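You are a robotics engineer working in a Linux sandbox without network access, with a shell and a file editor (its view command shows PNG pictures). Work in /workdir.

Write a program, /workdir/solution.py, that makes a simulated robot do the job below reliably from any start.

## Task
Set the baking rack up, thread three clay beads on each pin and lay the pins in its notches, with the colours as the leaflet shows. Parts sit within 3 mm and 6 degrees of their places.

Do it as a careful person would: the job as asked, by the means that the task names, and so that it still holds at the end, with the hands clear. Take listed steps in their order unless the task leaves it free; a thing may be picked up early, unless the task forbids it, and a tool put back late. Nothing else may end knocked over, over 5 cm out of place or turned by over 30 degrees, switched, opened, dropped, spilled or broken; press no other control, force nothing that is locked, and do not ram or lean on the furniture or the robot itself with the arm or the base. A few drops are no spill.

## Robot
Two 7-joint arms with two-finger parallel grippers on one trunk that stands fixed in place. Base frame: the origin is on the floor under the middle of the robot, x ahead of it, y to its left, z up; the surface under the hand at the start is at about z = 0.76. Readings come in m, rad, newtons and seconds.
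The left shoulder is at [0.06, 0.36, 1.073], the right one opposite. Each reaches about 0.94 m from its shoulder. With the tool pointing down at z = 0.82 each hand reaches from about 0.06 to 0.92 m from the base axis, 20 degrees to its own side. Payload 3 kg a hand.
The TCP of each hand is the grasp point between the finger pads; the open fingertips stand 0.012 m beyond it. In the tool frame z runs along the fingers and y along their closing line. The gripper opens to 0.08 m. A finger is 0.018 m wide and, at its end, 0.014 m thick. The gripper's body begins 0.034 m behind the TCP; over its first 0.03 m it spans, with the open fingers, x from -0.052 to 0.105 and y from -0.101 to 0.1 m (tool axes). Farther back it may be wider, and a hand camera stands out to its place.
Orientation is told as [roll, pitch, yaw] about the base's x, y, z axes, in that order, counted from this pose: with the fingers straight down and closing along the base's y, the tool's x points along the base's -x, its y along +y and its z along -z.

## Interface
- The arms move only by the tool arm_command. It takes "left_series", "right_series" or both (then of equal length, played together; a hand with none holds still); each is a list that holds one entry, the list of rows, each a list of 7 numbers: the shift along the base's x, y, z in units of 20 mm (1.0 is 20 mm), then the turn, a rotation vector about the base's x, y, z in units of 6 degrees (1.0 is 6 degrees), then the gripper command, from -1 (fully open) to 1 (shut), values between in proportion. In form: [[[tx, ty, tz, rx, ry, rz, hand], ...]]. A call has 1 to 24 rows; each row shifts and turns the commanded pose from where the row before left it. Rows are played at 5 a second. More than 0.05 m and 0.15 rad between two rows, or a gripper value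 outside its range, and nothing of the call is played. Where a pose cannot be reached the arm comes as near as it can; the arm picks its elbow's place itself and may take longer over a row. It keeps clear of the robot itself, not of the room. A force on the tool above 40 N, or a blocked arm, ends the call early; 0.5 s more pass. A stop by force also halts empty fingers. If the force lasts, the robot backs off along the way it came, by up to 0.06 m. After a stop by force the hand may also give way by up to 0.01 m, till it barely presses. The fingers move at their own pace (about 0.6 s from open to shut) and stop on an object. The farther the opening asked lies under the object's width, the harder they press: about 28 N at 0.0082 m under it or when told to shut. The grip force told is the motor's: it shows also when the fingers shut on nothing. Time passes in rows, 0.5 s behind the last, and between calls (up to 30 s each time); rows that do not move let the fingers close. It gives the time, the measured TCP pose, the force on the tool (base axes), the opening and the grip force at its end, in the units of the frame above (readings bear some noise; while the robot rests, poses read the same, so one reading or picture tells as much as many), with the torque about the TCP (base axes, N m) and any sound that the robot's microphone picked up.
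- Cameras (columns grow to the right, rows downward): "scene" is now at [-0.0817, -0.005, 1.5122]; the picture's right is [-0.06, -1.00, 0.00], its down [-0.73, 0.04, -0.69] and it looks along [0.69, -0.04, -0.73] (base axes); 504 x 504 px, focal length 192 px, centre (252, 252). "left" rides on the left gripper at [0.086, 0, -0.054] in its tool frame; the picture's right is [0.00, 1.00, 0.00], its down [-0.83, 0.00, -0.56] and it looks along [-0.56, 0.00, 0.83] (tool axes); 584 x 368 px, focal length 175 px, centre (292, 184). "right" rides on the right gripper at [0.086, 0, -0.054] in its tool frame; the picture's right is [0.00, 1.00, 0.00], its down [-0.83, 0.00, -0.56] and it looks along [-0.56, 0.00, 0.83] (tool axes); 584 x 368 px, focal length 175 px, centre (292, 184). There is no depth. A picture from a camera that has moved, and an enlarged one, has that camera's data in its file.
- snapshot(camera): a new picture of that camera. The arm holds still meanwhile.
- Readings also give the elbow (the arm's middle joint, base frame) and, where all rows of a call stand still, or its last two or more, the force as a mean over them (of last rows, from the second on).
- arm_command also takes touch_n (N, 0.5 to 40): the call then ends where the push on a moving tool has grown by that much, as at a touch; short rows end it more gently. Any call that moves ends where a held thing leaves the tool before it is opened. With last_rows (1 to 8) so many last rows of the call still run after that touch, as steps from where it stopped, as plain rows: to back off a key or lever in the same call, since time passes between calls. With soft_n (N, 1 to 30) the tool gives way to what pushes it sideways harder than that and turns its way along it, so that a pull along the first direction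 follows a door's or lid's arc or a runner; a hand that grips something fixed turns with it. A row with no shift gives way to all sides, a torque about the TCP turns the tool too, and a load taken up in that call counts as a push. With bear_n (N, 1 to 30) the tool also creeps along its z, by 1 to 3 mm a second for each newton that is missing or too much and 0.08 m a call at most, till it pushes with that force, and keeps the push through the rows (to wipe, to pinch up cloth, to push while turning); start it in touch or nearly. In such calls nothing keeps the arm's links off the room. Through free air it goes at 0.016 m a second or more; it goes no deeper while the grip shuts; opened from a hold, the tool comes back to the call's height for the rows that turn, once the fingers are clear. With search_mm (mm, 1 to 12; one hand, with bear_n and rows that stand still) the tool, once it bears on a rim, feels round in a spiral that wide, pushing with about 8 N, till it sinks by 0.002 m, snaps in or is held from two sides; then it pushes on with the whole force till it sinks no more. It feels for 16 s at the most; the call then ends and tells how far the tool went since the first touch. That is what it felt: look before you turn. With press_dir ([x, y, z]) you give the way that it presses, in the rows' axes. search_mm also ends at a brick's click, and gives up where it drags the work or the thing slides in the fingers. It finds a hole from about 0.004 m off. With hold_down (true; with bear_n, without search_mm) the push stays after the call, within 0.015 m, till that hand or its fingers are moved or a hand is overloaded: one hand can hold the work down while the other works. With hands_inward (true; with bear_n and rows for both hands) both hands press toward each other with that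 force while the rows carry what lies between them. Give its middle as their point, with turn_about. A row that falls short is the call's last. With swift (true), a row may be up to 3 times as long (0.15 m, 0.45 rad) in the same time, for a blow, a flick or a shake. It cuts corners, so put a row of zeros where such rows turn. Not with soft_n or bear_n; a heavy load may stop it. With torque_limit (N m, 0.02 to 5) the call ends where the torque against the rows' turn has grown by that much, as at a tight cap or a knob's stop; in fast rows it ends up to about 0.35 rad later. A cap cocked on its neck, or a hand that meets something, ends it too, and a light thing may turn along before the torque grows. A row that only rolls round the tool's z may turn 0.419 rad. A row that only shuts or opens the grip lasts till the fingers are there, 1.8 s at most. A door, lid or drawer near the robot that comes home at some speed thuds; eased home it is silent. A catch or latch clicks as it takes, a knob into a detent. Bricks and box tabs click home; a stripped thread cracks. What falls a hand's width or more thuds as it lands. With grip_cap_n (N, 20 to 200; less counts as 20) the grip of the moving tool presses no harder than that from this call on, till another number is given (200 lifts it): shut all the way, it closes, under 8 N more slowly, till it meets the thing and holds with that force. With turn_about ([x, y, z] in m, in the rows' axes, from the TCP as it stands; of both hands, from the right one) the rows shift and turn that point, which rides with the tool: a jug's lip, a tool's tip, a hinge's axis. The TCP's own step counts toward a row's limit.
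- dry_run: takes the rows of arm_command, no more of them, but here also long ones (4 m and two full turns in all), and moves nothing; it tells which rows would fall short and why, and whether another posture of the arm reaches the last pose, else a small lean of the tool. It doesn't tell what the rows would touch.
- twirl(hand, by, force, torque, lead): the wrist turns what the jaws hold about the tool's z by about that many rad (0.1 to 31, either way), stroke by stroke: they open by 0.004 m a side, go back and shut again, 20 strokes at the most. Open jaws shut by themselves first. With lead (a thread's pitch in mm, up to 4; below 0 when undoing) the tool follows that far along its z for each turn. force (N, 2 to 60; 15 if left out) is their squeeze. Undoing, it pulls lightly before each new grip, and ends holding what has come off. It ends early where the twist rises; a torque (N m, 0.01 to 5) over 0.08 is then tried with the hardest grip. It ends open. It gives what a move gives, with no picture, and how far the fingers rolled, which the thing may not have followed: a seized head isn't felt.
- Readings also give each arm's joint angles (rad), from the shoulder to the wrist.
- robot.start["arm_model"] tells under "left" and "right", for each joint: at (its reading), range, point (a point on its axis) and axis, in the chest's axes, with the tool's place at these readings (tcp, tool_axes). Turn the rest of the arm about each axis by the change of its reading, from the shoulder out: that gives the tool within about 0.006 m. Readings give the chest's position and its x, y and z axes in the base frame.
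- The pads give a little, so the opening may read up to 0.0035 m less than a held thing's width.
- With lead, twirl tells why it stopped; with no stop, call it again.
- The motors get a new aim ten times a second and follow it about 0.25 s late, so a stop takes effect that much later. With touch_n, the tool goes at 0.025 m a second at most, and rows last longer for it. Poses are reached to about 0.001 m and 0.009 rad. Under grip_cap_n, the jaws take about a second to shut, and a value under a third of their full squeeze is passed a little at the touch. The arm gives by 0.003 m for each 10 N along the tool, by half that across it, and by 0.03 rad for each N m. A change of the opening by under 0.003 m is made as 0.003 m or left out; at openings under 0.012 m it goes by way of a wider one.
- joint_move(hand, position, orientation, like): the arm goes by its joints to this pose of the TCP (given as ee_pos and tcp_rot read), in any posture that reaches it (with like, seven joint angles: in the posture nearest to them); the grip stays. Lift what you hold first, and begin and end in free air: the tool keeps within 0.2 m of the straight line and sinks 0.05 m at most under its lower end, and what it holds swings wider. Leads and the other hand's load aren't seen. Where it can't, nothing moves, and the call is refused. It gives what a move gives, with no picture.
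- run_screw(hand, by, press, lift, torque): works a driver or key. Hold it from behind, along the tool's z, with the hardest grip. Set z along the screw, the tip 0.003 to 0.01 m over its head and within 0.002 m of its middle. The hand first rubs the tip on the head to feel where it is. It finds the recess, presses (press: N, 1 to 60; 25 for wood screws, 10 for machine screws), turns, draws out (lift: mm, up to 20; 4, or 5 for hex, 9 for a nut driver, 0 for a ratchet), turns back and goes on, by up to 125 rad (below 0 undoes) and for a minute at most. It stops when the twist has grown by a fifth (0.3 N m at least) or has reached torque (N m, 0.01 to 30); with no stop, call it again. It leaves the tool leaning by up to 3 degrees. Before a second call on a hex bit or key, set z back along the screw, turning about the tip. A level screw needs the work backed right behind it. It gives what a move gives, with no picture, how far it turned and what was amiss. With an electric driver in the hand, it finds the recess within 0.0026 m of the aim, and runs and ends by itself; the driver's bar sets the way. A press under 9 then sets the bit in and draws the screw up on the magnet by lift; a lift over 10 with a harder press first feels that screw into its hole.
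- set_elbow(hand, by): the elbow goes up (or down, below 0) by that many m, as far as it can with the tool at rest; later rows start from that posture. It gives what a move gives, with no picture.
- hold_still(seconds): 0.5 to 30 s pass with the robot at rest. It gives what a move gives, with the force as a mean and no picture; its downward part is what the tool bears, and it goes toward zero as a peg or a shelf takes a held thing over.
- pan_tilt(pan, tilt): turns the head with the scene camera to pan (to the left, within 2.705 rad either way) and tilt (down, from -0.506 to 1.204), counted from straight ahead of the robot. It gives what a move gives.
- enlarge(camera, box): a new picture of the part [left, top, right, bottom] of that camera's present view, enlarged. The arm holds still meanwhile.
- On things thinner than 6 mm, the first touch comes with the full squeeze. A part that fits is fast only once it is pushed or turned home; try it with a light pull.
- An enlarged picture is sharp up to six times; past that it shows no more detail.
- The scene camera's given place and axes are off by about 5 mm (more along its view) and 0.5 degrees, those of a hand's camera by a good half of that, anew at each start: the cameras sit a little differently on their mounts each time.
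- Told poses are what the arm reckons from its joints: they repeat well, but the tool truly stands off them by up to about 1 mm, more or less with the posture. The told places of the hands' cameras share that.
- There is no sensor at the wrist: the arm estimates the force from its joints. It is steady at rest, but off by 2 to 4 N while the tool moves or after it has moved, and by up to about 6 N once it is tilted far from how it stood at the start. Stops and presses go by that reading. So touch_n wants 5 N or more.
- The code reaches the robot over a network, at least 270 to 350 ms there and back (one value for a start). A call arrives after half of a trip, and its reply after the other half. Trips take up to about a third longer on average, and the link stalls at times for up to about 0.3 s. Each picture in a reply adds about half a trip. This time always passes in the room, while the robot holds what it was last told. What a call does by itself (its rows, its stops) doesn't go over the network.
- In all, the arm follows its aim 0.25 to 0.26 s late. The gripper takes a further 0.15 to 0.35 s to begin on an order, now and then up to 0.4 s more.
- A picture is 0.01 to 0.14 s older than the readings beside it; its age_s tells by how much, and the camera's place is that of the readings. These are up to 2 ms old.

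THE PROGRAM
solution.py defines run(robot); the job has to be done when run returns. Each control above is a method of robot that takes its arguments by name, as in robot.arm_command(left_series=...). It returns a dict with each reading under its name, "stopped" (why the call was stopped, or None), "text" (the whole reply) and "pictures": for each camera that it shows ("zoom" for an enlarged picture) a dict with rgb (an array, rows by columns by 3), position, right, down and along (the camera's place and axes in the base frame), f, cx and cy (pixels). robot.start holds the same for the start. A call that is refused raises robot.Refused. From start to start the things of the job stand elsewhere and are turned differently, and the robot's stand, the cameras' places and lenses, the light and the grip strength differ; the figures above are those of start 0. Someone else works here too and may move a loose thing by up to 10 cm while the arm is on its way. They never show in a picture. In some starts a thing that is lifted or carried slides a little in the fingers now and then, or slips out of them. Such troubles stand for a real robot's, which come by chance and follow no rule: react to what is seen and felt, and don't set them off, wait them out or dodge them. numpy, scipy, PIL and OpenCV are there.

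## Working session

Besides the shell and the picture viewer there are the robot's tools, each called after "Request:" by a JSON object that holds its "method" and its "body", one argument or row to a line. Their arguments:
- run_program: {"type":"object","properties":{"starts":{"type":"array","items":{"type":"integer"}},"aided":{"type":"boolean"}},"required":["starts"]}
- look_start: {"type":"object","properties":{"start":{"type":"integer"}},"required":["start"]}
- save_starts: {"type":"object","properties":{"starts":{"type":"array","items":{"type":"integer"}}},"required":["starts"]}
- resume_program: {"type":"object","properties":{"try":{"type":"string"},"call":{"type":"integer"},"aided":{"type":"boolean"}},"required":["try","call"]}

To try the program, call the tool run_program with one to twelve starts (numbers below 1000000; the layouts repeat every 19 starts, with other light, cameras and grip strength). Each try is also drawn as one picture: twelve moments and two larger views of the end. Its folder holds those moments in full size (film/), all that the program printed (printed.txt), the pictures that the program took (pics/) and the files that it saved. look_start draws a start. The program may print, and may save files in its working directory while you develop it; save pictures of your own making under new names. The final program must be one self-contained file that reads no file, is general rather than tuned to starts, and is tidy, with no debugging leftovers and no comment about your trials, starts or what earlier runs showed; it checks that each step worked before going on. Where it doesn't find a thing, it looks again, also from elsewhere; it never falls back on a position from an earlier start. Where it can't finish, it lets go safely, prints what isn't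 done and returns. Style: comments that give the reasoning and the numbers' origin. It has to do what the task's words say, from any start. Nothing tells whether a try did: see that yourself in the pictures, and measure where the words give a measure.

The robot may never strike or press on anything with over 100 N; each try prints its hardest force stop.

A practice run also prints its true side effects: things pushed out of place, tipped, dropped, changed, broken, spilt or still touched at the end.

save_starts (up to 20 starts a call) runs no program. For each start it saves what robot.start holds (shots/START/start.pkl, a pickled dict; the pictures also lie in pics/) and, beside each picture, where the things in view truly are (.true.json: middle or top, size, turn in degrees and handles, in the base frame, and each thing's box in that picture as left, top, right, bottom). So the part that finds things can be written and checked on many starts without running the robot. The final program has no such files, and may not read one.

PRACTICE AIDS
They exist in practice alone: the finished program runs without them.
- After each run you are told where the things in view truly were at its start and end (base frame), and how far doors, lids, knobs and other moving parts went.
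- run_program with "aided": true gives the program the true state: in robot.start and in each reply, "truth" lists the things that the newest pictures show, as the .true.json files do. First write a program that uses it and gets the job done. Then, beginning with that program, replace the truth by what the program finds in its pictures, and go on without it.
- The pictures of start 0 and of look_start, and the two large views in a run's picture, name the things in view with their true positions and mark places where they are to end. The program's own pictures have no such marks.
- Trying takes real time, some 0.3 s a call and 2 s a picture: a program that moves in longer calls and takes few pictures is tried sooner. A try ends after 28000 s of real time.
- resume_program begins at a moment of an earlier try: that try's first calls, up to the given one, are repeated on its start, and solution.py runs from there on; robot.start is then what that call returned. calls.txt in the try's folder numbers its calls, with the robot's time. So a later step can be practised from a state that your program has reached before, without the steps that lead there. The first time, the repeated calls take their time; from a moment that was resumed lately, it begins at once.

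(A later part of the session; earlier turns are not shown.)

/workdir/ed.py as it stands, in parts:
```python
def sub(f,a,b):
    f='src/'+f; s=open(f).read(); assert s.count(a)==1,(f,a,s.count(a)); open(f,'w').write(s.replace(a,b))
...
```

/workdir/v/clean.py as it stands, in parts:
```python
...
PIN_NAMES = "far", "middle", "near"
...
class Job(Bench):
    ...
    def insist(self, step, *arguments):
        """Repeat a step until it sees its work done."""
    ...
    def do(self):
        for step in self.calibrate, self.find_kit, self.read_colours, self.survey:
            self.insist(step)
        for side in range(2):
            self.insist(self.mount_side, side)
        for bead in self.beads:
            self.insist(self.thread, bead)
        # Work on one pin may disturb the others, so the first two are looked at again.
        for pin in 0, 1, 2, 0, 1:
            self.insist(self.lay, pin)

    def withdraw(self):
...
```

```bash
cd /workdir && cat src/head.txt src/a_arm.py src/c_kit.py
```

```text
"""Sets up a bead baking rack, threads three beads on each pin and lays the pins in the rack.

The head camera finds the board that the kit lies on.  All finer places come
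from the hand cameras, by fitting the edges of models of the parts, and the
colours come from the leaflet.  The work goes in the order of the task:

1. the two sides go from their holder into the slots of the base,
2. the beads are slipped over the pins, which stand in their block,
3. each pin is taken by its tip, turned level and laid in its notches.

Every step looks first and is repeated until it sees its work done, so a part
that has been moved or has slipped is found again wherever it lies.
"""

import itertools
from collections import namedtuple

import cv2
import numpy as np
from scipy import ndimage
from scipy.spatial.transform import Rotation

MM = 0.001
DEG = np.pi / 180
UP = np.array([0.0, 0.0, 1.0])


class Trouble(Exception):
    """A step did not work; the caller looks again and retries."""


class NoRoute(Trouble):
    """A hand cannot get to a pose, and has not set out for it."""


def vec(*values):
    return np.array(values, float)


def unit(v):
    return v / np.linalg.norm(v, axis=-1, keepdims=True)


def turn(rotvec):
    return cv2.Rodrigues(np.asarray(rotvec, float))[0]


def turn_between(a, b):
    """Rotation vector that takes orientation a to orientation b."""
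    return Rotation.from_matrix(b @ a.T).as_rotvec()


def wrap(angle, period=2 * np.pi):
    return (angle + period / 2) % period - period / 2


def heading(v):
    return float(np.arctan2(v[1], v[0]))


def level(yaw):
    return vec(np.cos(yaw), np.sin(yaw), 0)


# ---------------------------------------------------------------------------
# Arms
# ---------------------------------------------------------------------------

TOOL_DOWN = np.diag([-1.0, 1.0, -1.0])
FULL_OPENING = 80 * MM


class Pose(namedtuple("Pose", "p yaw tilt")):
    """A tool pose whose closing line is level, which is all this job needs.

    The camera sits behind the tool and faces along yaw.  A positive tilt
    raises the camera and leans the wrist away from it.  Yaw is not wrapped,
    since it stands for a definite winding of the last joint.
    """

    @property
    def R(self):
        return turn(UP * self.yaw) @ turn(vec(0, self.tilt, 0)) @ TOOL_DOWN

    def moved(self, shift):
        return self._replace(p=self.p + shift)

    def at_height(self, z):
        return self._replace(p=vec(self.p[0], self.p[1], z))


# A tool pose that is turned anyhow.
FreePose = namedtuple("FreePose", "p R")


def between(a, b, step, turn_step):
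    """Poses from a (left out) to b, no farther apart than the given steps."""
    swing = np.hypot(b.yaw - a.yaw, b.tilt - a.tilt)
    n = int(max(1, np.ceil(np.linalg.norm(b.p - a.p) / step), np.ceil(swing / turn_step)))
    return [Pose(*(x + (y - x) * k / n for x, y in zip(a, b))) for k in range(1, n + 1)]


class Kinematics:
    """The arm model that the robot tells, used to judge poses before moving."""

    def __init__(self, model, chest):
        self.rest = np.array(model["at"])
        self.low, self.high = np.array(model["range"]).T
        self.points = np.array(model["point"]) + chest
        self.axes = unit(np.array(model["axis"]))
        self.tcp = np.array(model["tcp"]) + chest
        self.tool = np.array(model["tool_axes"]).T
        self.shoulder = self.points[0]
        # Parked, the hand is high up beside its shoulder, out of the other arm's way.
        bearing = 75 * DEG * np.sign(self.shoulder[1])
        self.parked = Pose(self.shoulder + 0.33 * level(bearing) + 0.08 * UP, bearing, 0.0)

    def forward(self, q):
        R, t = np.eye(3), np.zeros(3)
        points, axes = [], []
        for point, axis, angle in zip(self.points, self.axes, q - self.rest):
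            points.append(R @ point + t)
            axes.append(R @ axis)
            R = R @ turn(axis * angle)
            t = points[-1] - R @ point
        return R @ self.tcp + t, R @ self.tool, np.array(points), np.array(axes)

    def bearing(self, p):
        return heading(p - self.shoulder)

    def yaws(self, p, step, through=0.0):
        """The yaws, a step apart, to which the last joint can wind at p."""
        sign = np.sign(self.axes[6, 2])
        low, high = sorted(self.bearing(p) + sign * vec(self.low[6], self.high[6]))
        # With the tool tilted, the other wrist joints add to that.
        first = np.ceil((low - 1 - through) / step)
        return np.arange(through + first * step, high + 1, step)

    def solve(self, pose):
        """Elbow-up joint angles for a pose, or None where there are none."""
        R = pose.R
        if np.linalg.norm(pose.p - 0.207 * R[:, 2] - self.shoulder) > 0.81:
            return None
        bearing = self.bearing(pose.p)
        q = vec(bearing * self.axes[0, 2], 0.4, 0, 1.6, 0, 1.1,
                (pose.yaw - bearing) * np.sign(self.axes[6, 2]))
        for _ in range(40):
            p, now, points, axes = self.forward(q)
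            # The seventh equation keeps the upper arm untwisted: elbow up.
            miss = np.r_[pose.p - p, 0.3 * cv2.Rodrigues(R @ now.T)[0].ravel(), -0.05 * q[2]]
            if np.abs(miss[:6]).max() < 0.3 * MM:
                return q
            J = np.vstack([np.cross(axes, p - points).T, 0.3 * axes.T, 0.05 * np.eye(7)[2]])
            dq = np.linalg.solve(J.T @ J + 2e-4 * np.eye(7), J.T @ miss)
            q = q + dq * min(1, 0.5 / np.abs(dq).max())
        return None

    def ease(self, pose):
        """How far (rad) the pose keeps all joints from their ends; below 0 out of reach."""
        # The robot keeps hand and wrist about this far from its own column, and farther from the other arm.
        mirror = vec(1, -1, 1)
        columns = np.array([self.shoulder, self.shoulder * mirror, self.parked.p * mirror])
        tool = np.array([pose.p, pose.p - 0.207 * pose.R[:, 2]])
        if (np.linalg.norm((tool[:, None] - columns)[..., :2], axis=2) < vec(0.22, 0.29, 0.29)).any():
            return -1.0
        q = self.solve(pose)
        if q is None:
            return -1.0
        room = np.minimum(q - self.low, self.high - q)
        # The arm is fully stretched with the elbow at 0.47 rad, before its stop.
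        room[3] = min(q[3] - 0.47, self.high[3] - q[3])
        # A wrist that is stretched straight may flip over, so that counts nearly like an end.
        room[5] = min(room[5], 0.1 + 0.6 * max(q[5], 0))
        return float(room.min())


class Arm:
    """Moves one hand and keeps track of its commanded pose and its readings."""

    def __init__(self, robot, name, readings):
        self.robot, self.name, self.readings = robot, name, readings
        self.kinematics = Kinematics(robot.start["arm_model"][name],
                                     np.array(robot.start["chest position"]))
        self.opening = FULL_OPENING
        self.pose = Pose(self.p, 0.0, 0.0)
        self.resync()

    @property
    def p(self):
        return np.array(self.readings[self.name + "_ee_pos"])

    @property
    def R(self):
        return Rotation.from_euler("xyz", self.readings[self.name + "_tcp_rot"]).as_matrix() @ TOOL_DOWN

    @property
    def joints(self):
        return np.array(self.readings[self.name + "_joint angles"])

    @property
    def width(self):
        return self.readings[self.name + "_gripper_width"]

    @property
    def holds(self):
        # The thinnest part, a pin, reads 3.5 mm between the pads.
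        return self.opening == 0 and self.width > 1.5 * MM

    def resync(self):
        """Take the measured pose for the commanded one, as the robot does after a stop."""
        R = self.R
        yaw = self.pose.yaw + wrap(heading(R[:, 1]) - np.pi / 2 - self.pose.yaw)
        tilt = np.arctan2(-R[:, 2] @ level(yaw), -R[2, 2])
        self.pose = Pose(self.p, yaw, float(tilt))
        self.aim = self.p, R

    def rows(self, poses):
        p, R = self.aim
        hand = 1 - 2 * self.opening / FULL_OPENING
        rows = []
        for pose in poses:
            rows.append(np.r_[(pose.p - p) / 0.02, turn_between(R, pose.R) / (6 * DEG), hand].tolist())
            p, R = pose.p, pose.R
        return {self.name + "_series": [rows]}

    def play(self, poses, **options):
        """Play one row for each pose.  Returns why the robot stopped, or None."""
        for first in range(0, len(poses), 24):
            chunk = poses[first:first + 24]
            reply = self.robot.arm_command(**self.rows(chunk), **options)
            self.readings.update(reply)
            self.pose, self.aim = chunk[-1], (chunk[-1].p, chunk[-1].R)
            # A row that falls short ends the call too, though that is not told as a stop.
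            short = "out of reach" in reply["text"]
            if reply["stopped"] or short:
                self.resync()
            if self.opening == 0 and not self.holds:
                raise Trouble(f"the {self.name} hand's fingers are empty")
            if short:
                raise Trouble(f"the {self.name} arm is at the end of its reach")
            if reply["stopped"]:
                return reply["stopped"]
        return None

    def path(self, goals, step, turn_step=0.13):
        poses = [self.pose]
        for goal in goals:
            poses += between(poses[-1], goal, step, turn_step)
        return poses[1:]

    def move(self, *goals, step=40 * MM, turn_step=0.13):
        """Move through free air; anything else than arriving is trouble."""
        for _ in range(3):
            # A last row that stands still lets the arm settle before it is read.
            stopped = self.play(self.path(goals + goals[-1:], step, turn_step))
            if stopped:
                raise Trouble(f"the {self.name} hand stopped: {stopped}")
            miss = np.linalg.norm(self.p - self.pose.p)
            if miss < 3 * MM and np.linalg.norm(turn_between(self.R, self.pose.R)) < 2 * DEG:
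                return
            # A long move may end a little off; after a larger miss the way on is not known to be free.
            dbg('  miss', round(miss / MM, 1), round(np.linalg.norm(turn_between(self.R, self.pose.R)) / DEG, 1))
            self.resync()
            goals = goals[-1:]
            if miss > AMPLE_GAP:
                break
        raise Trouble(f"the {self.name} hand does not reach its pose")

    def can_follow(self, goals):
        """Whether the robot, which also keeps clear of itself, can move through these poses."""
        # Near a stretched wrist the exact way matters, so the rows are as short as one call allows.
        paths = (self.path(goals, 40 * MM * stretch, 0.13 * stretch) for stretch in 1.2 ** np.arange(16))
        reply = self.robot.dry_run(**self.rows(next(path for path in paths if len(path) <= 24)))
        return "would fall short" not in reply["text"]

    @property
    def twisted(self):
        """Over many moves the elbow drifts aside, while all plans count on its being up."""
        planned = self.kinematics.solve(self.pose)
        return planned is not None and np.abs(self.joints - planned).max() > 1.0

    def swing(self, goal):
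        """Go by the joints to a pose in its planned posture, which takes much room.  Returns whether it went."""
        orientation = Rotation.from_matrix(goal.R @ TOOL_DOWN).as_euler("xyz")
        dbg('  untwist', self.name, np.round(self.joints, 1))
        try:
            self.readings.update(self.robot.joint_move(hand=self.name, position=goal.p.tolist(),
                                                       orientation=orientation.tolist(),
                                                       like=self.kinematics.solve(goal).tolist()))
        except self.robot.Refused:
            dbg('  untwist refused')
            return False
        self.pose = goal
        self.resync()
        return True

    def rising(self, height):
        """Poses that lead slowly straight up, however the hand is turned."""
        return [FreePose(self.p + z * UP, self.R) for z in np.arange(5 * MM, height + 1 * MM, 5 * MM)]

    def unwinding(self):
        """Poses that take each joint up to half a radian toward the parked posture, and the tool no lower."""
        kinematics, poses = self.kinematics, []
        way = kinematics.solve(kinematics.parked) - self.joints
        p0, R0, _, _ = kinematics.forward(self.joints)
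        for share in np.linspace(0.05, 1, 20):
            p, R, _, _ = kinematics.forward(self.joints + share * way * min(0.5 / np.abs(way).max(), 1))
            poses.append(FreePose(self.p + np.maximum(p - p0, vec(-1, -1, 0)), R @ R0.T @ self.R))
        return poses

    def venture(self, poses):
        """Go through poses as far as the arm can."""
        self.readings.update(self.robot.arm_command(**self.rows(poses)))
        self.resync()

    def settle(self, goal):
        """Arrive more exactly: a long move ends up to 1.5 mm and half a degree off, which a short one can make good."""
        for _ in range(3):
            self.resync()
            self.move(goal, step=10 * MM, turn_step=0.05)
            if np.linalg.norm(self.p - goal.p) < 0.6 * MM and np.linalg.norm(turn_between(self.R, goal.R)) < 0.4 * DEG:
                break

    def feel(self, goal, step=2 * MM, touch=6):
        """Creep to a pose.  Returns whether the hand met something on the way."""
        return bool(self.play(self.path([goal], step, 0.02), touch_n=touch))

    def grip(self, opening):
        """Set the fingers; the rows cover their delay and their travel."""
        self.opening = opening
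        self.play([self.pose] * 2)
        return self.width


# ---------------------------------------------------------------------------
# The kit
# ---------------------------------------------------------------------------

# Sizes as measured on the kit and on the leaflet's view from above.  Places are
# in the board's frame, whose origin is the middle of the base's top face as the
# kit is laid out.  The base itself is loose and has a frame of its own.
TOLERANCE = 3 * MM
DESK_HEIGHT = 0.76
DESK, MAT = -23 * MM, -14 * MM
# Boxes: middle u and v, top w, half sizes in u and v.
BOARD = vec(0, -40, -14, 300, 150) * MM
BASE = vec(0, 0, 0, 60, 72) * MM
PIN_BLOCK = vec(-140, -25, 8, 18, 80) * MM
SIDE_HOLDER = vec(-235, -25, 0, 40, 70) * MM
BOARD_RIM = 4.4 * MM                # bare wood round the mat

# The slot by the pins is filled first, so that the roomy one stays free for righting a side that has fallen.
SLOTS = -38.5 * MM, 38.5 * MM
SLOT_HALF = vec(3.25, 60.9) * MM
SLOT_DEPTH = 10 * MM
SIDE_HALF = vec(2.5, 60, 24) * MM
# A side's middle as it stands in the holder, and in the base.
SIDE_HOMES = vec([-255, -25, 14], [-215, -25, 14]) * MM
SIDE_SEATS = np.array([(u, 0, SIDE_HALF[2] - SLOT_DEPTH) for u in SLOTS])
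NOTCHES = vec(40, 0, -40) * MM      # far, middle, near: the leaflet's order
NOTCH_OUTLINE = vec([7.6, 24], [3.1, 16.5], [3.1, 10], [-3.1, 10], [-3.1, 16.5], [-7.6, 24]) * MM
# A side's outline (v, w), anticlockwise; the part from the fourth corner on stands out of a slot.
SIDE_OUTLINE = np.concatenate([vec([-60, -10], [-60, -24], [60, -24], [60, -10], [60, 24]) * MM,
                               *(NOTCH_OUTLINE + (v, 0) for v in NOTCHES), vec([-60, 24], [-60, -10]) * MM])
NOTCH_HEIGHT = 26.5 * MM            # of the axis of a pin that lies in a notch

PIN_LENGTH, PIN_RADIUS = 125 * MM, 2.5 * MM
PIN_FEET = vec([-140, 40, -10], [-140, -25, -10], [-140, -90, -10]) * MM
COLLAR_TOP = 29.5 * MM              # counted from the pin's foot
PIN_LEAN = 3 * DEG                  # what the play in its hole allows

BEAD_RADIUS, BEAD_LENGTH = 11 * MM, 20 * MM
BEAD_SAG = 0.7 * MM                 # the hole is 1.4 mm wider than the pin
BEAD_PLACES = vec(-21, 0, 21) * MM  # along u, as the leaflet draws them
# Outlines of the round parts as (height, radius); a pin's tip is at height 0.
BEAD_PROFILE = np.array([(s, 11.1 - 3.6 * abs(s / 10) ** 2.5) for s in np.linspace(-10, 10, 41)]) * MM
TIP_PROFILE = vec([0, 1.3], [-1.6, 2.5]) * MM
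COLLAR_PROFILE = vec([0, 7.5], [-2.3, 7.5]) * MM
BAND_HALF = 1.1 * MM                # half the width of the stripe round a bead's waist

# The leaflet is a card folded like a tent.  Its frame has its origin in the
# middle of the view from above, which is drawn at a scale of 0.726.
LEAFLET_SLOPE = vec(0, np.cos(60 * DEG), np.sin(60 * DEG))
LEAFLET_SCALE = 0.726
LEAFLET_HOME = vec(112, 183, 35.5) * MM     # give or take 7 cm to the sides
LEAFLET_MIDDLE = vec(-127 * MM, 0, 0) + 87 * MM * LEAFLET_SLOPE
LEAFLET_HALF = vec(210, 153) * MM
```

```bash
cd /workdir && cat src/g_job.py
```

```text
# ---------------------------------------------------------------------------
# Getting about and looking
# ---------------------------------------------------------------------------

PIN_NAMES = "far", "middle", "near"
# Squares in which beads are sought: over the board and a hand's width round it, and where one may roll to.
PATCH_HALF = 135 * MM
PATCHES = vec([290, 55, 0], [290, -165, 0], [45, -165, 0], [45, 55, 0], [-200, 55, 0], [-200, -165, 0]) * MM
FALL_PATCHES = vec([-170, -25, 0], [0, -10, 0]) * MM      # under the way from holder and block to the base
FAR_PATCHES = vec([-470, -130, 0], [-470, 130, 0], [-200, 300, 0], [560, 130, 0], [560, -130, 0]) * MM


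def best(options, least=0.0):
    """The first of the (rating, choice) pairs that leaves ample room, else the best one above least."""
    top, found = least, None
    for rating, choice in options:
        if rating is not None and rating > top * 1.03:
            top, found = rating, choice
            if top > 1.8:
                break
    return found


def both(first, second, worth=1.0):
    return None if first is None or second is None else min(first, second) * worth


def holding(held, target, yaw, tilt):
    """The pose that brings a point, given in tool axes, to a target."""
    return Pose(target - Pose(target, yaw, tilt).R @ held, yaw, tilt)


def cubes(points, half):
    return np.reshape(points, (-1, 3, 1)) + vec(-half, half)


def plate_points(plate, spacing):
    half = SIDE_HALF - SIDE_HALF[0]
    return sheet(plate.centre, half[1] * plate.R[:, 1], half[2] * plate.R[:, 2], spacing).reshape(-1, 3)


def is_upright(plate):
    return plate.R[2, 2] > np.cos(6 * DEG)


def at_rest(axis):
    """A loose bead either stands or lies."""
    return UP if abs(axis[2]) > 0.7 else level(heading(axis))


def side_balls(plate):
    return balls(plate_points(plate, 6 * MM), SIDE_HALF[0])


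def skewer_balls(skewer):
    def along(places):
        return skewer.middle + np.reshape(places, (-1, 1)) * skewer.axis

    return np.r_[balls(along(np.linspace(-1, 1, 25) * (PIN_LENGTH / 2 - PIN_RADIUS)), PIN_RADIUS),
                 balls(along(skewer.beads), BEAD_RADIUS)]


class Bead:
    """A bead that the leaflet asks for, and where it was last seen loose."""

    def __init__(self, pin, place, colour):
        self.name = f"bead {place + 1} of the {PIN_NAMES[pin]} pin"
        self.pin, self.place, self.colour = pin, place, colour
        self.centre = None
        self.lifted = self.threaded = False


class Bench:
    """The two arms at the board: finds the kit, keeps track of it and moves among it."""

    def __init__(self, robot):
        self.robot = robot
        readings = dict(robot.start)
        self.arms = [Arm(robot, name, readings) for name in ("left", "right")]
        self.eyes = {arm: Eye(arm) for arm in self.arms}
        self.active = self.heading_for = self.load = self.room = self.leaflet = None
        self.sides, self.pins, self.beads = {}, {}, []

    @property
    def board(self):
        return self.room.board

    @property
    def base(self):
        return self.room.base

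    def park(self, arm):
        pose = arm.kinematics.parked
        if np.linalg.norm(arm.p - pose.p) < 20 * MM:
            return
        try:
            arm.move(*(self.room.route(arm, pose, self.load) if self.room else [arm.pose.at_height(pose.p[2]), pose]))
        except Trouble:
            if self.room is None:
                raise
            return self.unwind(arm)
        arm.swing(pose)

    def unwind(self, arm):
        """Park an arm that has wound itself up: it cannot follow a straight line, but its joints can turn back."""
        pose = arm.kinematics.parked
        for _ in range(12):
            dbg('  ESCAPE', arm.p.round(3), arm.joints.round(1))
            # The robot refuses a move by the joints until they are well off their ends.
            if self.room.can_swing(arm.p, pose.p) and arm.swing(pose):
                return
            poses = arm.unwinding()
            is_free = self.room.gap(poses, max(arm.opening, arm.width), load=self.load) >= AMPLE_GAP
            arm.venture(poses if is_free else arm.rising(60 * MM))
        raise Trouble(f"the {arm.name} arm does not come free")

    def travel(self, arm, pose):
        if arm is not self.active:
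            self.park(self.arms[arm is self.arms[0]])
            self.active = arm
        # A part is carried that far from the desk only once something has gone wrong.
        if arm.twisted and (self.load is None or self.room.mishaps):
            self.park(arm)
        self.heading_for = arm, pose
        arm.move(*self.room.route(arm, pose, self.load))

    def by_preference(self):
        return sorted(self.arms, key=lambda arm: arm is not self.active)

    @staticmethod
    def yaws(arm, point, step, through):
        """The yaws worth trying at a point, those that need least turning first."""
        return sorted(arm.kinematics.yaws(point, step, through), key=lambda yaw: abs(yaw - arm.pose.yaw))

    def look(self, points, radius=0.0):
        return self.eyes[self.active].look(points, radius)

    def view(self, target, distance, slants=(0, 20, 38), facing=None, step=30 * DEG, unlike=()):
        """Bring a camera to look at a target, with its line of sight slanted by so many degrees.

        It faces in the given direction or some steps off it, and at 45 degrees
        or more to the directions listed in unlike.  A hand that holds
        something does the looking itself.
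        """
        def options():
            arms = self.by_preference()[:1 if self.load is not None else 2]
            for scale, slant, arm in itertools.product((1, 0.8, 1.25), slants, arms):
                for yaw in self.yaws(arm, target, step, self.board.yaw if facing is None else facing):
                    if all(abs(wrap(yaw - other, np.pi)) > 44 * DEG for other in unlike):
                        pose = holding(CAMERA_MOUNT + scale * distance * CLEAR_SIGHT, target, yaw, (18 - slant) * DEG)
                        yield self.room.rate(arm, pose, FULL_OPENING, (), self.load, AMPLE_GAP + 2 * MM), (arm, pose)

        for _ in range(4):
            choice = best(options())
            if choice is None:
                break
            try:
                return self.travel(*choice)
            except NoRoute:
                self.room.mishaps.append(choice)
        raise NoRoute("no hand can look there")

    def calibrate(self):
        for arm, eye in self.eyes.items():
            # The dark pads may stand against something dark: turning changes the background.
            for attempt in range(5):
                if eye.calibrate():
                    break
                arm.move(Pose(arm.p + 10 * MM * UP, arm.pose.yaw + 0.5 * (attempt + 1) * (-1) ** attempt, 0.0))
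            else:
                raise Trouble(f"the {arm.name} camera does not see its fingers")
        return True

    def scene_views(self):
        yield View.of(self.robot.start["pictures"]["scene"])
        for arm in self.arms:
            self.park(arm)
        for pan in 0.0, 0.6, -0.6:
            self.robot.pan_tilt(pan=pan, tilt=0.8)
            yield View.of(self.robot.snapshot(camera="scene")["pictures"]["scene"])

    def find_kit(self):
        for scene in self.scene_views():
            rough = find_board(scene)
            if rough is None:
                continue
            self.furnish(rough)
            # From afar the board's place is good to 3 cm; a closer look makes it good to a millimetre.
            for distance, doubt in (0.3, 30 * MM), (0.25, 15 * MM):
                part = rectangle(-0.21, BOARD[1], MAT, 0.1, BOARD[4] + 10 * MM)
                self.view(self.board.at(part.mean(0)), distance)
                board = fit_board(self.look(self.board.at(part), doubt), self.board, doubt)
                if board is None:
                    break
                # A picture tells the height to 2 mm at best, so where it bears out the told one, that is kept.
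                rise = DESK_HEIGHT - DESK - board.origin[2]
                self.furnish(board.nudged(vec(0, 0, rise * (abs(rise) < 5 * MM), 0)))
            else:
                return True
        raise Trouble("the board is not to be seen")

    def see_base(self, doubt=0.0):
        """Look for the base from where the hand is.  Returns whether it was found."""
        base = fit_base(self.look(self.base.at(rectangle(*BASE)), 12 * MM + doubt), self.base, doubt)
        if base:
            dbg('  base', (self.board.local(base.origin) / MM).round(1), round((base.yaw - self.board.yaw) / DEG, 1))
            self.room.base = base
        return base is not None

    def find_base(self):
        """The base is loose, so it is looked up whenever something is to go on it."""
        for slants in (0, 20, 38), (20, 0, 38), (38, 20):
            self.view(self.base.origin, 0.2, slants)
            if self.see_base(doubt=25 * MM):
                return
            self.view(self.base.origin, 0.3, slants)
            self.see_base(doubt=0.125)
        raise Trouble("the rack's base is not to be found")

    def hover(self, base, pose, rise):
        """Bring a held part over a pose that was planned with the base at some place.

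        Returns that pose for where the base is seen from there.
        """
        def carried():
            return Pose(self.base.at(base.local(pose.p)), pose.yaw + wrap(self.base.yaw - base.yaw), pose.tilt)

        self.travel(self.active, carried().moved(rise * UP))
        if not self.see_base():
            # From here much of the base is hidden; whether it has been moved shows only from above.
            self.find_base()
            self.travel(self.active, carried().moved(rise * UP))
            self.see_base()
        return carried()

    def furnish(self, board):
        """Enter the kit as it is laid out."""
        self.room = Room(board)
        self.enter_leaflet(Frame(board.at(LEAFLET_HOME), board.yaw), 70 * MM)
        for side, home in enumerate(SIDE_HOMES):
            self.enter_side(side, Plate(board.at(home), board.R))
        for pin in range(3):
            self.enter_standing(pin, 0)

    def enter_leaflet(self, frame, doubt):
        card = sheet(LEAFLET_MIDDLE, vec(LEAFLET_HALF[0] + doubt, 0, 0), LEAFLET_HALF[1] * LEAFLET_SLOPE, 12 * MM)
        self.room.things["leaflet"] = balls(frame.at(card), 3 * MM + doubt / 4)

    def enter_side(self, side, plate):
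        self.sides[side] = plate
        self.room.things["side", side] = side_balls(plate)

    def enter_pin(self, pin, skewer):
        self.pins[pin] = skewer
        self.room.things["pin", pin] = skewer_balls(skewer)

    def enter_standing(self, pin, count):
        """Enter a pin as standing in its hole with so many beads."""
        self.enter_pin(pin, Skewer(self.board.at(PIN_FEET[pin]) + PIN_LENGTH / 2 * UP, UP, STACKED[:count]))

    def enter_bead(self, bead, centre):
        bead.centre = centre
        self.room.things[bead] = balls([] if centre is None else centre, BEAD_RADIUS + 1 * MM)

    def free_slots(self, side):
        """Where a side's middle would be in each slot that the other side does not take up."""
        slots = np.r_[self.board.at(SIDE_HOMES), self.base.at(SIDE_SEATS)]
        return slots[np.linalg.norm(slots - self.sides[1 - side].centre, axis=1) > 20 * MM]

    def side_in_slot(self, side):
        """A side that stands in any of the slots, perhaps with one end on the rim; or None."""
        slots = sorted(self.free_slots(side), key=lambda slot: np.linalg.norm(slot - self.sides[side].centre))
        for slot, slants in itertools.product(slots, [(45, 35), (55, 25)]):
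            frame = self.frame_of(slot)
            # Its face shows the notches, which tell its place far better than its top does.
            try:
                self.view(slot + 12 * MM * UP, 0.16, slants, frame.yaw, np.pi)
            except NoRoute:
                continue
            R = frame.R
            view = self.look(plate_points(Plate(slot + 8 * MM * UP, R), 1), 12 * MM)
            # An end that is up on the rim raises the middle by half the slot's depth.
            guesses = [Plate(slot, R)] + [
                Plate(slot + v * R[:, 1] + SLOT_DEPTH / 2 * UP, R @ turn(vec(np.sign(v) * 5 * DEG, 0, 0)))
                for v in vec(2, 7, 12, 17, -2, -7, -12, -17) * MM]
            plate = fit_side([view], guesses, self.sides[1 - side], IN_SLOT)
            if plate:
                dbg('  side', side, 'at', (R.T @ (plate.centre - slot) / MM).round(1), (turn_between(np.eye(3), R.T @ plate.R) / DEG).round(1))
                return plate
        return None

    def frame_of(self, slot):
        return self.base if within(BASE, self.base.local(slot)) else self.board

    def in_slot(self, side, plate):
        offsets = (self.free_slots(side) - plate.centre) @ plate.R
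        return is_upright(plate) and (np.abs(offsets) < vec(4, 20, 8) * MM).all(1).any()

    def measure_side(self, side, plate):
        """A side that is out of its slot and about where it is thought to be, or None.  Its lean takes two looks."""
        self.enter_side(side, plate)
        edge = min(plate.R.T[1:], key=lambda axis: abs(axis[2]))
        swings = np.r_[np.zeros((1, 3)), np.diag([5, 10, 5]), -np.diag([5, 10, 5]), vec([0, 20, 0], [0, -20, 0])] * DEG
        views, yaws, guesses = [], [], [plate]
        for step in vec(90, 90, 30, 30) * DEG:
            try:
                self.view(plate.centre, 0.19, (35, 45, 25), heading(edge) + 45 * DEG, step, yaws[-1:])
            except NoRoute:
                continue
            yaws.append(self.active.pose.yaw)
            views.append(self.look(plate.centre, 80 * MM))
            guesses += filter(None, [spot_side(views[-1], plate.centre, self.board.origin[2], 50 * MM, self.sides[1 - side])])
            # Where an end is hidden, a guess may be one notch off.
            starts = [Plate(guess.centre + v * guess.R[:, 1], guess.R @ turn(swing))
                      for guess in guesses for v in NOTCHES for swing in swings]
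            found = len(views) > 1 and fit_side(views[-2:], starts, self.sides[1 - side], LOOSE)
            if found:
                dbg('  loose side', (self.board.local(found.centre) / MM).round(1), (self.board.R.T @ found.R).round(2).T.tolist(),
                    [((self.board.local(np.array(t['centre'])) / MM).round().tolist(), t['tilt']) for t in self.active.readings.get('truth', []) if 'side' in t['name'] and t['tilt']])
                return found
        self.room.things.pop(("side", side))
        return None

    def fallen_side(self, side):
        """A side that lies or leans anywhere, or None."""
        # One that stands up shows its notches only from aside.
        looks = [((0, 20, 38), None, 30 * DEG)] + [((35, 45, 25), self.board.yaw + k * np.pi / 2, np.pi) for k in range(2)]
        for patches in FALL_PATCHES, np.r_[PATCHES, FAR_PATCHES]:
            for (slants, facing, step), middle in itertools.product(looks, self.board.at(patches)):
                try:
                    view = self.overlook(middle, slants, facing, step)
                except NoRoute:
                    continue
                plate = spot_side(view, middle, self.board.origin[2], PATCH_HALF, self.sides[1 - side])
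                plate = plate and self.measure_side(side, plate)
                if plate:
                    return plate
        return None

    def find_side(self, side):
        known = self.sides[side]
        plate = not self.in_slot(side, known) and self.measure_side(side, known) or self.side_in_slot(side)
        fallen = plate is None
        plate = plate or self.fallen_side(side)
        if plate is None:
            raise Trouble("a side of the rack is not to be found")
        self.enter_side(side, plate)
        if fallen:
            self.survey()       # it may have knocked beads aside
        return plate

    def overlook(self, middle, slants, facing=None, step=30 * DEG):
        """A picture of the patch of the desk round a point."""
        middle = vec(*middle[:2], self.board.origin[2] + MAT + 7 * MM)
        self.view(middle, 0.1 + 1.3 * PATCH_HALF, slants, facing, step)
        return self.look(Frame(middle, self.board.yaw).at(rectangle(0, 0, 0, PATCH_HALF, PATCH_HALF)), BEAD_RADIUS)

    def read_colours(self):
        home = self.board.at(LEAFLET_HOME)
        reach = sheet(home, 0.14 * self.board.R[:, 0], 0.075 * self.board.R @ LEAFLET_SLOPE, 1)
        for distance, slants in (0.26, (53, 40, 65)), (0.32, (40, 30)), (0.22, (65, 53)):
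            self.view(home, distance, slants, self.board.yaw + np.pi / 2, 2 * np.pi)
            found = read_leaflet(self.look(reach), self.board)
            if found:
                self.leaflet, self.colours = found
                self.enter_leaflet(self.leaflet, 0.0)
                self.beads = [Bead(pin, place, self.colours[pin, place]) for pin in range(3) for place in range(3)]
                return True
        raise Trouble("the leaflet cannot be read")

    def may_lie(self, view, bead, places, ruled_out):
        """Where a spot of the bead's colour can be the bead, and not its drawing or a glint."""
        normal = self.leaflet.R @ np.cross(vec(1, 0, 0), LEAFLET_SLOPE)
        sight = places - view.position
        share = ((self.leaflet.origin - view.position) @ normal) / (sight @ normal)
        on_card = self.leaflet.local(view.position + share[..., None] * sight) - LEAFLET_MIDDLE
        drawn = ((share > 0) & (share < 1) & (np.abs(on_card[..., 0]) < LEAFLET_HALF[0])
                 & (np.abs(on_card @ LEAFLET_SLOPE) < LEAFLET_HALF[1]))
        allowed = ~drawn
        if is_pale(bead.colour):
            allowed &= ~within(BASE, self.base.local(places)) & ~within(SIDE_HOLDER, self.board.local(places))
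        for place in ruled_out:
            allowed &= np.linalg.norm(places - place, axis=-1) > 15 * MM
        return allowed

    def spot_beads(self, middle, beads, ruled_out=(), slants=(0, 20, 38, 50)):
        """Look at a patch of the desk; gives each bead's best score and place in it."""
        middle = vec(*middle[:2], self.board.origin[2] + MAT + 7 * MM)
        try:
            view = self.overlook(middle, slants)
        except NoRoute:
            return [(0.0, middle)] * len(beads)
        return [spot_bead(view, bead.colour, middle, 1.3 * PATCH_HALF, UP,
                          lambda places: self.may_lie(view, bead, places, ruled_out)) for bead in beads]

    def survey(self):
        """Note roughly where each bead lies."""
        sightings = [self.spot_beads(patch, self.beads) for patch in self.board.at(PATCHES)]
        for bead, seen in zip(self.beads, zip(*sightings)):
            score, place = max(seen, key=lambda sighting: sighting[0])
            self.enter_bead(bead, place if score > 0.2 else None)
        return True

    def measure_bead(self, bead, near, half):
        """The bead's centre and axis from where the active hand is, or None."""
        view = self.look(near, half + BEAD_RADIUS)
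        score, place = spot_bead(view, bead.colour, near, half, unit(near - view.position))
        if score < 0.1:
            return None
        place = view.on_plane(view.project(place), UP * (self.room.floor(place, 0.0) + BEAD_LENGTH / 2))
        guesses = [(place, axis) for axis in [UP] + [level(yaw) for yaw in np.arange(0, 180, 30) * DEG]]
        found = fit_bead(view, bead.colour, guesses, np.diag([2, 2, 0.8]) * MM)
        if found is None or not has_colour(view, found[0], bead.colour, self.colours):
            return None
        centre, axis = found
        self.enter_bead(bead, centre)
        return centre, at_rest(axis)

    def sightings(self, bead, ruled_out):
        """Places where the bead may be: where it was, then round there, then anywhere."""
        patches = list(self.board.at(np.r_[PATCHES, FAR_PATCHES]))
        if bead.centre is not None:
            patches.insert(0, bead.centre)
            yield bead.centre
        # What is hidden from above may show from aside.
        for slants, middle in itertools.product([(0, 20, 38, 50), (35, 50, 20)], patches):
            for _ in range(3):
                (score, place), = self.spot_beads(middle, [bead], ruled_out, slants)
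                if score < 0.2:
                    break
                yield place

    def find_bead(self, bead):
        """The centre and axis of a loose bead, from a close look."""
        ruled_out = []
        for place in self.sightings(bead, ruled_out):
            # Something may stand in the way of one look.
            for unlike in 0, 1:
                try:
                    self.view(place, 0.17, (30, 15, 42), unlike=[self.active.pose.yaw] * unlike)
                except NoRoute:
                    break
                found = self.measure_bead(bead, place, 20 * MM)
                if found:
                    return found
            if place is not bead.centre:
                ruled_out.append(place)
        self.enter_bead(bead, None)
        raise Trouble(f"{bead.name} is not to be found")
```

```bash
cd /workdir && cp -r src src_v7 && python3 - <<'E'
from ed import *
sub('src/h_job.py','''        # Work on one pin may disturb the others, so the first two are looked at again.
        for pin in 0, 1, 2, 0, 1:
            self.insist(self.lay, pin)
''','''        for pin in range(3):
            try:
                self.insist(self.lay, pin)
            except Trouble:
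                print(f"The {PIN_NAMES[pin]} pin has to wait until the others are out of the way.")
        # Work on one pin may have disturbed the others, so all are looked at again.
        for pin in range(3):
            self.insist(self.lay, pin)
''')
E
python3 final.py v/clean.py && awk 'length>120{print FILENAME":"NR": "length": "$0}' v/clean.py; cat ed.py t_end.py lg.sh
```

```text
2513 lines; over 120: 25 max 139
v/clean.py:516: 130:     parts = [(np.linspace(a, b, 2 + int(np.linalg.norm(b - a) / (2 * MM)), endpoint=False)[1:], heading(b - a)) for a, b in lines]
v/clean.py:537: 123:             np.add.at(kernel, (j, i), np.c_[np.cos(2 * (shape[:, 2] + yaw)), np.sin(2 * (shape[:, 2] + yaw))] / len(shape))
v/clean.py:684: 123:         # The block is the highest step, where a leaning finger needs the widest berth; at its ends there is room for that.
v/clean.py:848: 122:         plastic = [(10.9 * MM, sign * (self.arm.width / 2 + 10.5 * MM), z * MM) for sign in (-1, 1) for z in range(-4, 6)]
v/clean.py:922: 121:     fits = [fit_frame(view, warmth, start, shapes, vec(12, 12, 8, 6, 6) * MM) for start in around(guess, doubt, 15 * MM)]
v/clean.py:1135: 139:     lengthwise = np.abs((unit(np.cross(along, points - camera)) * unit(np.cross(vec(0, 1, 0), points - camera))).sum(1)) > np.cos(20 * DEG)
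v/clean.py:1184: 129:     notches = [strokes(line for v in NOTCHES for line in itertools.pairwise(notch * (1, depth) + (v, 0))) for depth in (1, 0.65)]
v/clean.py:1583: 126:             guesses += filter(None, [spot_side(views[-1], plate.centre, self.board.origin[2], 50 * MM, self.sides[1 - side])])
v/clean.py:1596: 123:         looks = [((0, 20, 38), None, 30 * DEG)] + [((35, 45, 25), self.board.yaw + k * np.pi / 2, np.pi) for k in range(2)]
v/clean.py:1731: 128: SEATING_HOPS = (0, 0, 0), (0, 1.2, 0), (0, -1.2, 0), (0.8, 0, 0), (-0.8, 0, 0), (0, 0, 0.5), (0, 0, -0.5), (0, 3, 0), (0, -3, 0)
v/clean.py:1788: 130:                     if free > 25 * MM and np.ptp(np.r_[self.room.floor(points, 25 * MM), self.room.floor(points, -15 * MM)]) == 0:
v/clean.py:1841: 123:             return self.room.rate(arm, pose, opening, near) if self.room.gap([pose], opening, without) > 1.5 * MM else None
v/clean.py:1923: 130:         half_width, half_height = np.abs(np.array([level(heading(lengthwise) + np.pi / 2), UP]) @ plate.R * (1, 0, 1)) @ SIDE_HALF
v/clean.py:1928: 134:         for tilt, along, arm in itertools.product(tilts, vec(20, -20, 54, -54, 10, -10, 30, -30, 46, -46) * MM, self.by_preference()):
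v/clean.py:1960: 126:                             put = holding(centre, middle, yaw, upright + wrap(-np.arctan2(R[0, 1], R[2, 1]) - upright, np.pi))
v/clean.py:1961: 121:                             standing, fit = Plate(middle, put.R @ R), self.room.rate(arm, put, opening, [("side", side)])
v/clean.py:1995: 132:             self.set_down(lambda pose: any(rating for rating, _ in self.edge_grasps(side, flat(pose), [QUARTER_TURNS[0][0] * DEG])))
v/clean.py:2013: 134:                     if ((self.room.floor(there, -2 * MM) - there[:, 2]).max() > sunk + 3 * MM or (others[near, 3] < BEAD_RADIUS).any()
v/clean.py:2025: 133:             contacts += [(along * ahead, True, 0.6) for along in vec(20, 50, -20, -50) * MM if abs(plate.R[2, 0]) > np.cos(35 * DEG)]
v/clean.py:2073: 126:             yaws = self.yaws(arm, centre, np.pi, heading(axis)) if lying else self.yaws(arm, centre, 15 * DEG, self.board.yaw)
v/clean.py:2329: 122:         seen = fit_skewer([view], self.colours[pin], guesses, vec(3 * MM, 1.5 * MM, 3 * MM, 1.5 * DEG, 4 * DEG, 0.5 * MM))
v/clean.py:2353: 121:         for aside in [2.5 * MM * ring * level(2 * np.pi * k / n) for ring, n in enumerate((1, 6, 12)) for k in range(n)]:
v/clean.py:2397: 125:         self.lift(("pin", pin), skewer_balls(self.pins[pin])[:, :3], BEAD_RADIUS, 40 * MM, lambda: self.stand_pin(pin, held))
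v/clean.py:2414: 126:             seen = fit_skewer([view], self.colours[pin], guesses, vec(2 * MM, 1.5 * MM, 1 * MM, 1.5 * DEG, 1.5 * DEG, 2 * MM))
v/clean.py:2438: 132:         found = fit_bead(self.look(centre, 20 * MM), self.colours[pin, place], [(centre, axis)], np.diag([2, 2, 0.7]) * MM, 2 * DEG)
def sub(f,a,b):
    f='src/'+f; s=open(f).read(); assert s.count(a)==1,(f,a,s.count(a)); open(f,'w').write(s.replace(a,b))
def cut(f,a,b,new):
    f='src/'+f; s=open(f).read(); i=s.index(a); j=s.index(b,i) if b else len(s); open(f,'w').write(s[:i]+new+s[j:])
from dev import *
import dev
dev._quiet=True
for run in sorted(glob.glob('runs/%s_start*'%sys.argv[1])):
    s=int(run.split('start')[1]); log=pickle.load(open(run+'/log.pkl','rb'))
    T=[r['truth'] for n,k,r in log if r.get('truth') and sum('pin' in t['name'] for t in r['truth'])==3 and sum('clay bead' in t['name'] for t in r['truth'])==9][-1]
    B0=[t for n,k,r in log for t in r.get('truth',[]) if 'rack base' in t['name']]
    b=B0[-1]; key=[k for k in b if 'turn' in k or 'yaw' in k][0]
    B=Frame(vec(*B0[0]['centre'][:2],.783),B0[0][key]*DEG)
    out={}
    for t in T:
        p=B.local(np.array(t['centre']))/MM
        if 'side' in t['name']: g=[(u,0,14) for u in(-38.5,38.5)];n='side'
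        elif 'bead pin' in t['name']: g=[(0,v,26.5) for v in(-40,0,40)];n='pin'
        elif 'clay bead' in t['name']: g=[(u,v,26) for v in(-40,0,40) for u in(-21,0,21)];n='bead'
        else: continue
        d=p-np.array(g); d=d[np.linalg.norm(d,axis=1).argmin()]; out.setdefault(n,[]).append(d)
    print(s,'base moved',(np.array(b['centre'])-B0[0]['centre']).round(4)*1000,b[key]-B0[0][key],' '.join(f"{n} {np.linalg.norm(d,axis=1).max():.1f} {np.array(d)[np.linalg.norm(d,axis=1).argmax()].round(1)}" for n,d in out.items()))
#!/bin/sh
# lg.sh RUN N starts...
r=$1; n=$2; shift 2
for s in "$@"; do echo "== $s"; grep -v -E "bead fit|pin fit|side fit|base fit|untwist|  in hand|thread tilt|  dry|shape|board fit|leaflet|  base |  miss|skewer fit" runs/${r}_start$s/dbg.txt | cut -c1-190 | head -$n; doneTraceback (most recent call last):
  File "<stdin>", line 2, in <module>
  File "/workdir/ed.py", line 2, in sub
    f='src/'+f; s=open(f).read(); assert s.count(a)==1,(f,a,s.count(a)); open(f,'w').write(s.replace(a,b))
                  ~~~~^^^
FileNotFoundError: [Errno 2] No such file or directory: 'src/src/h_job.py'
```

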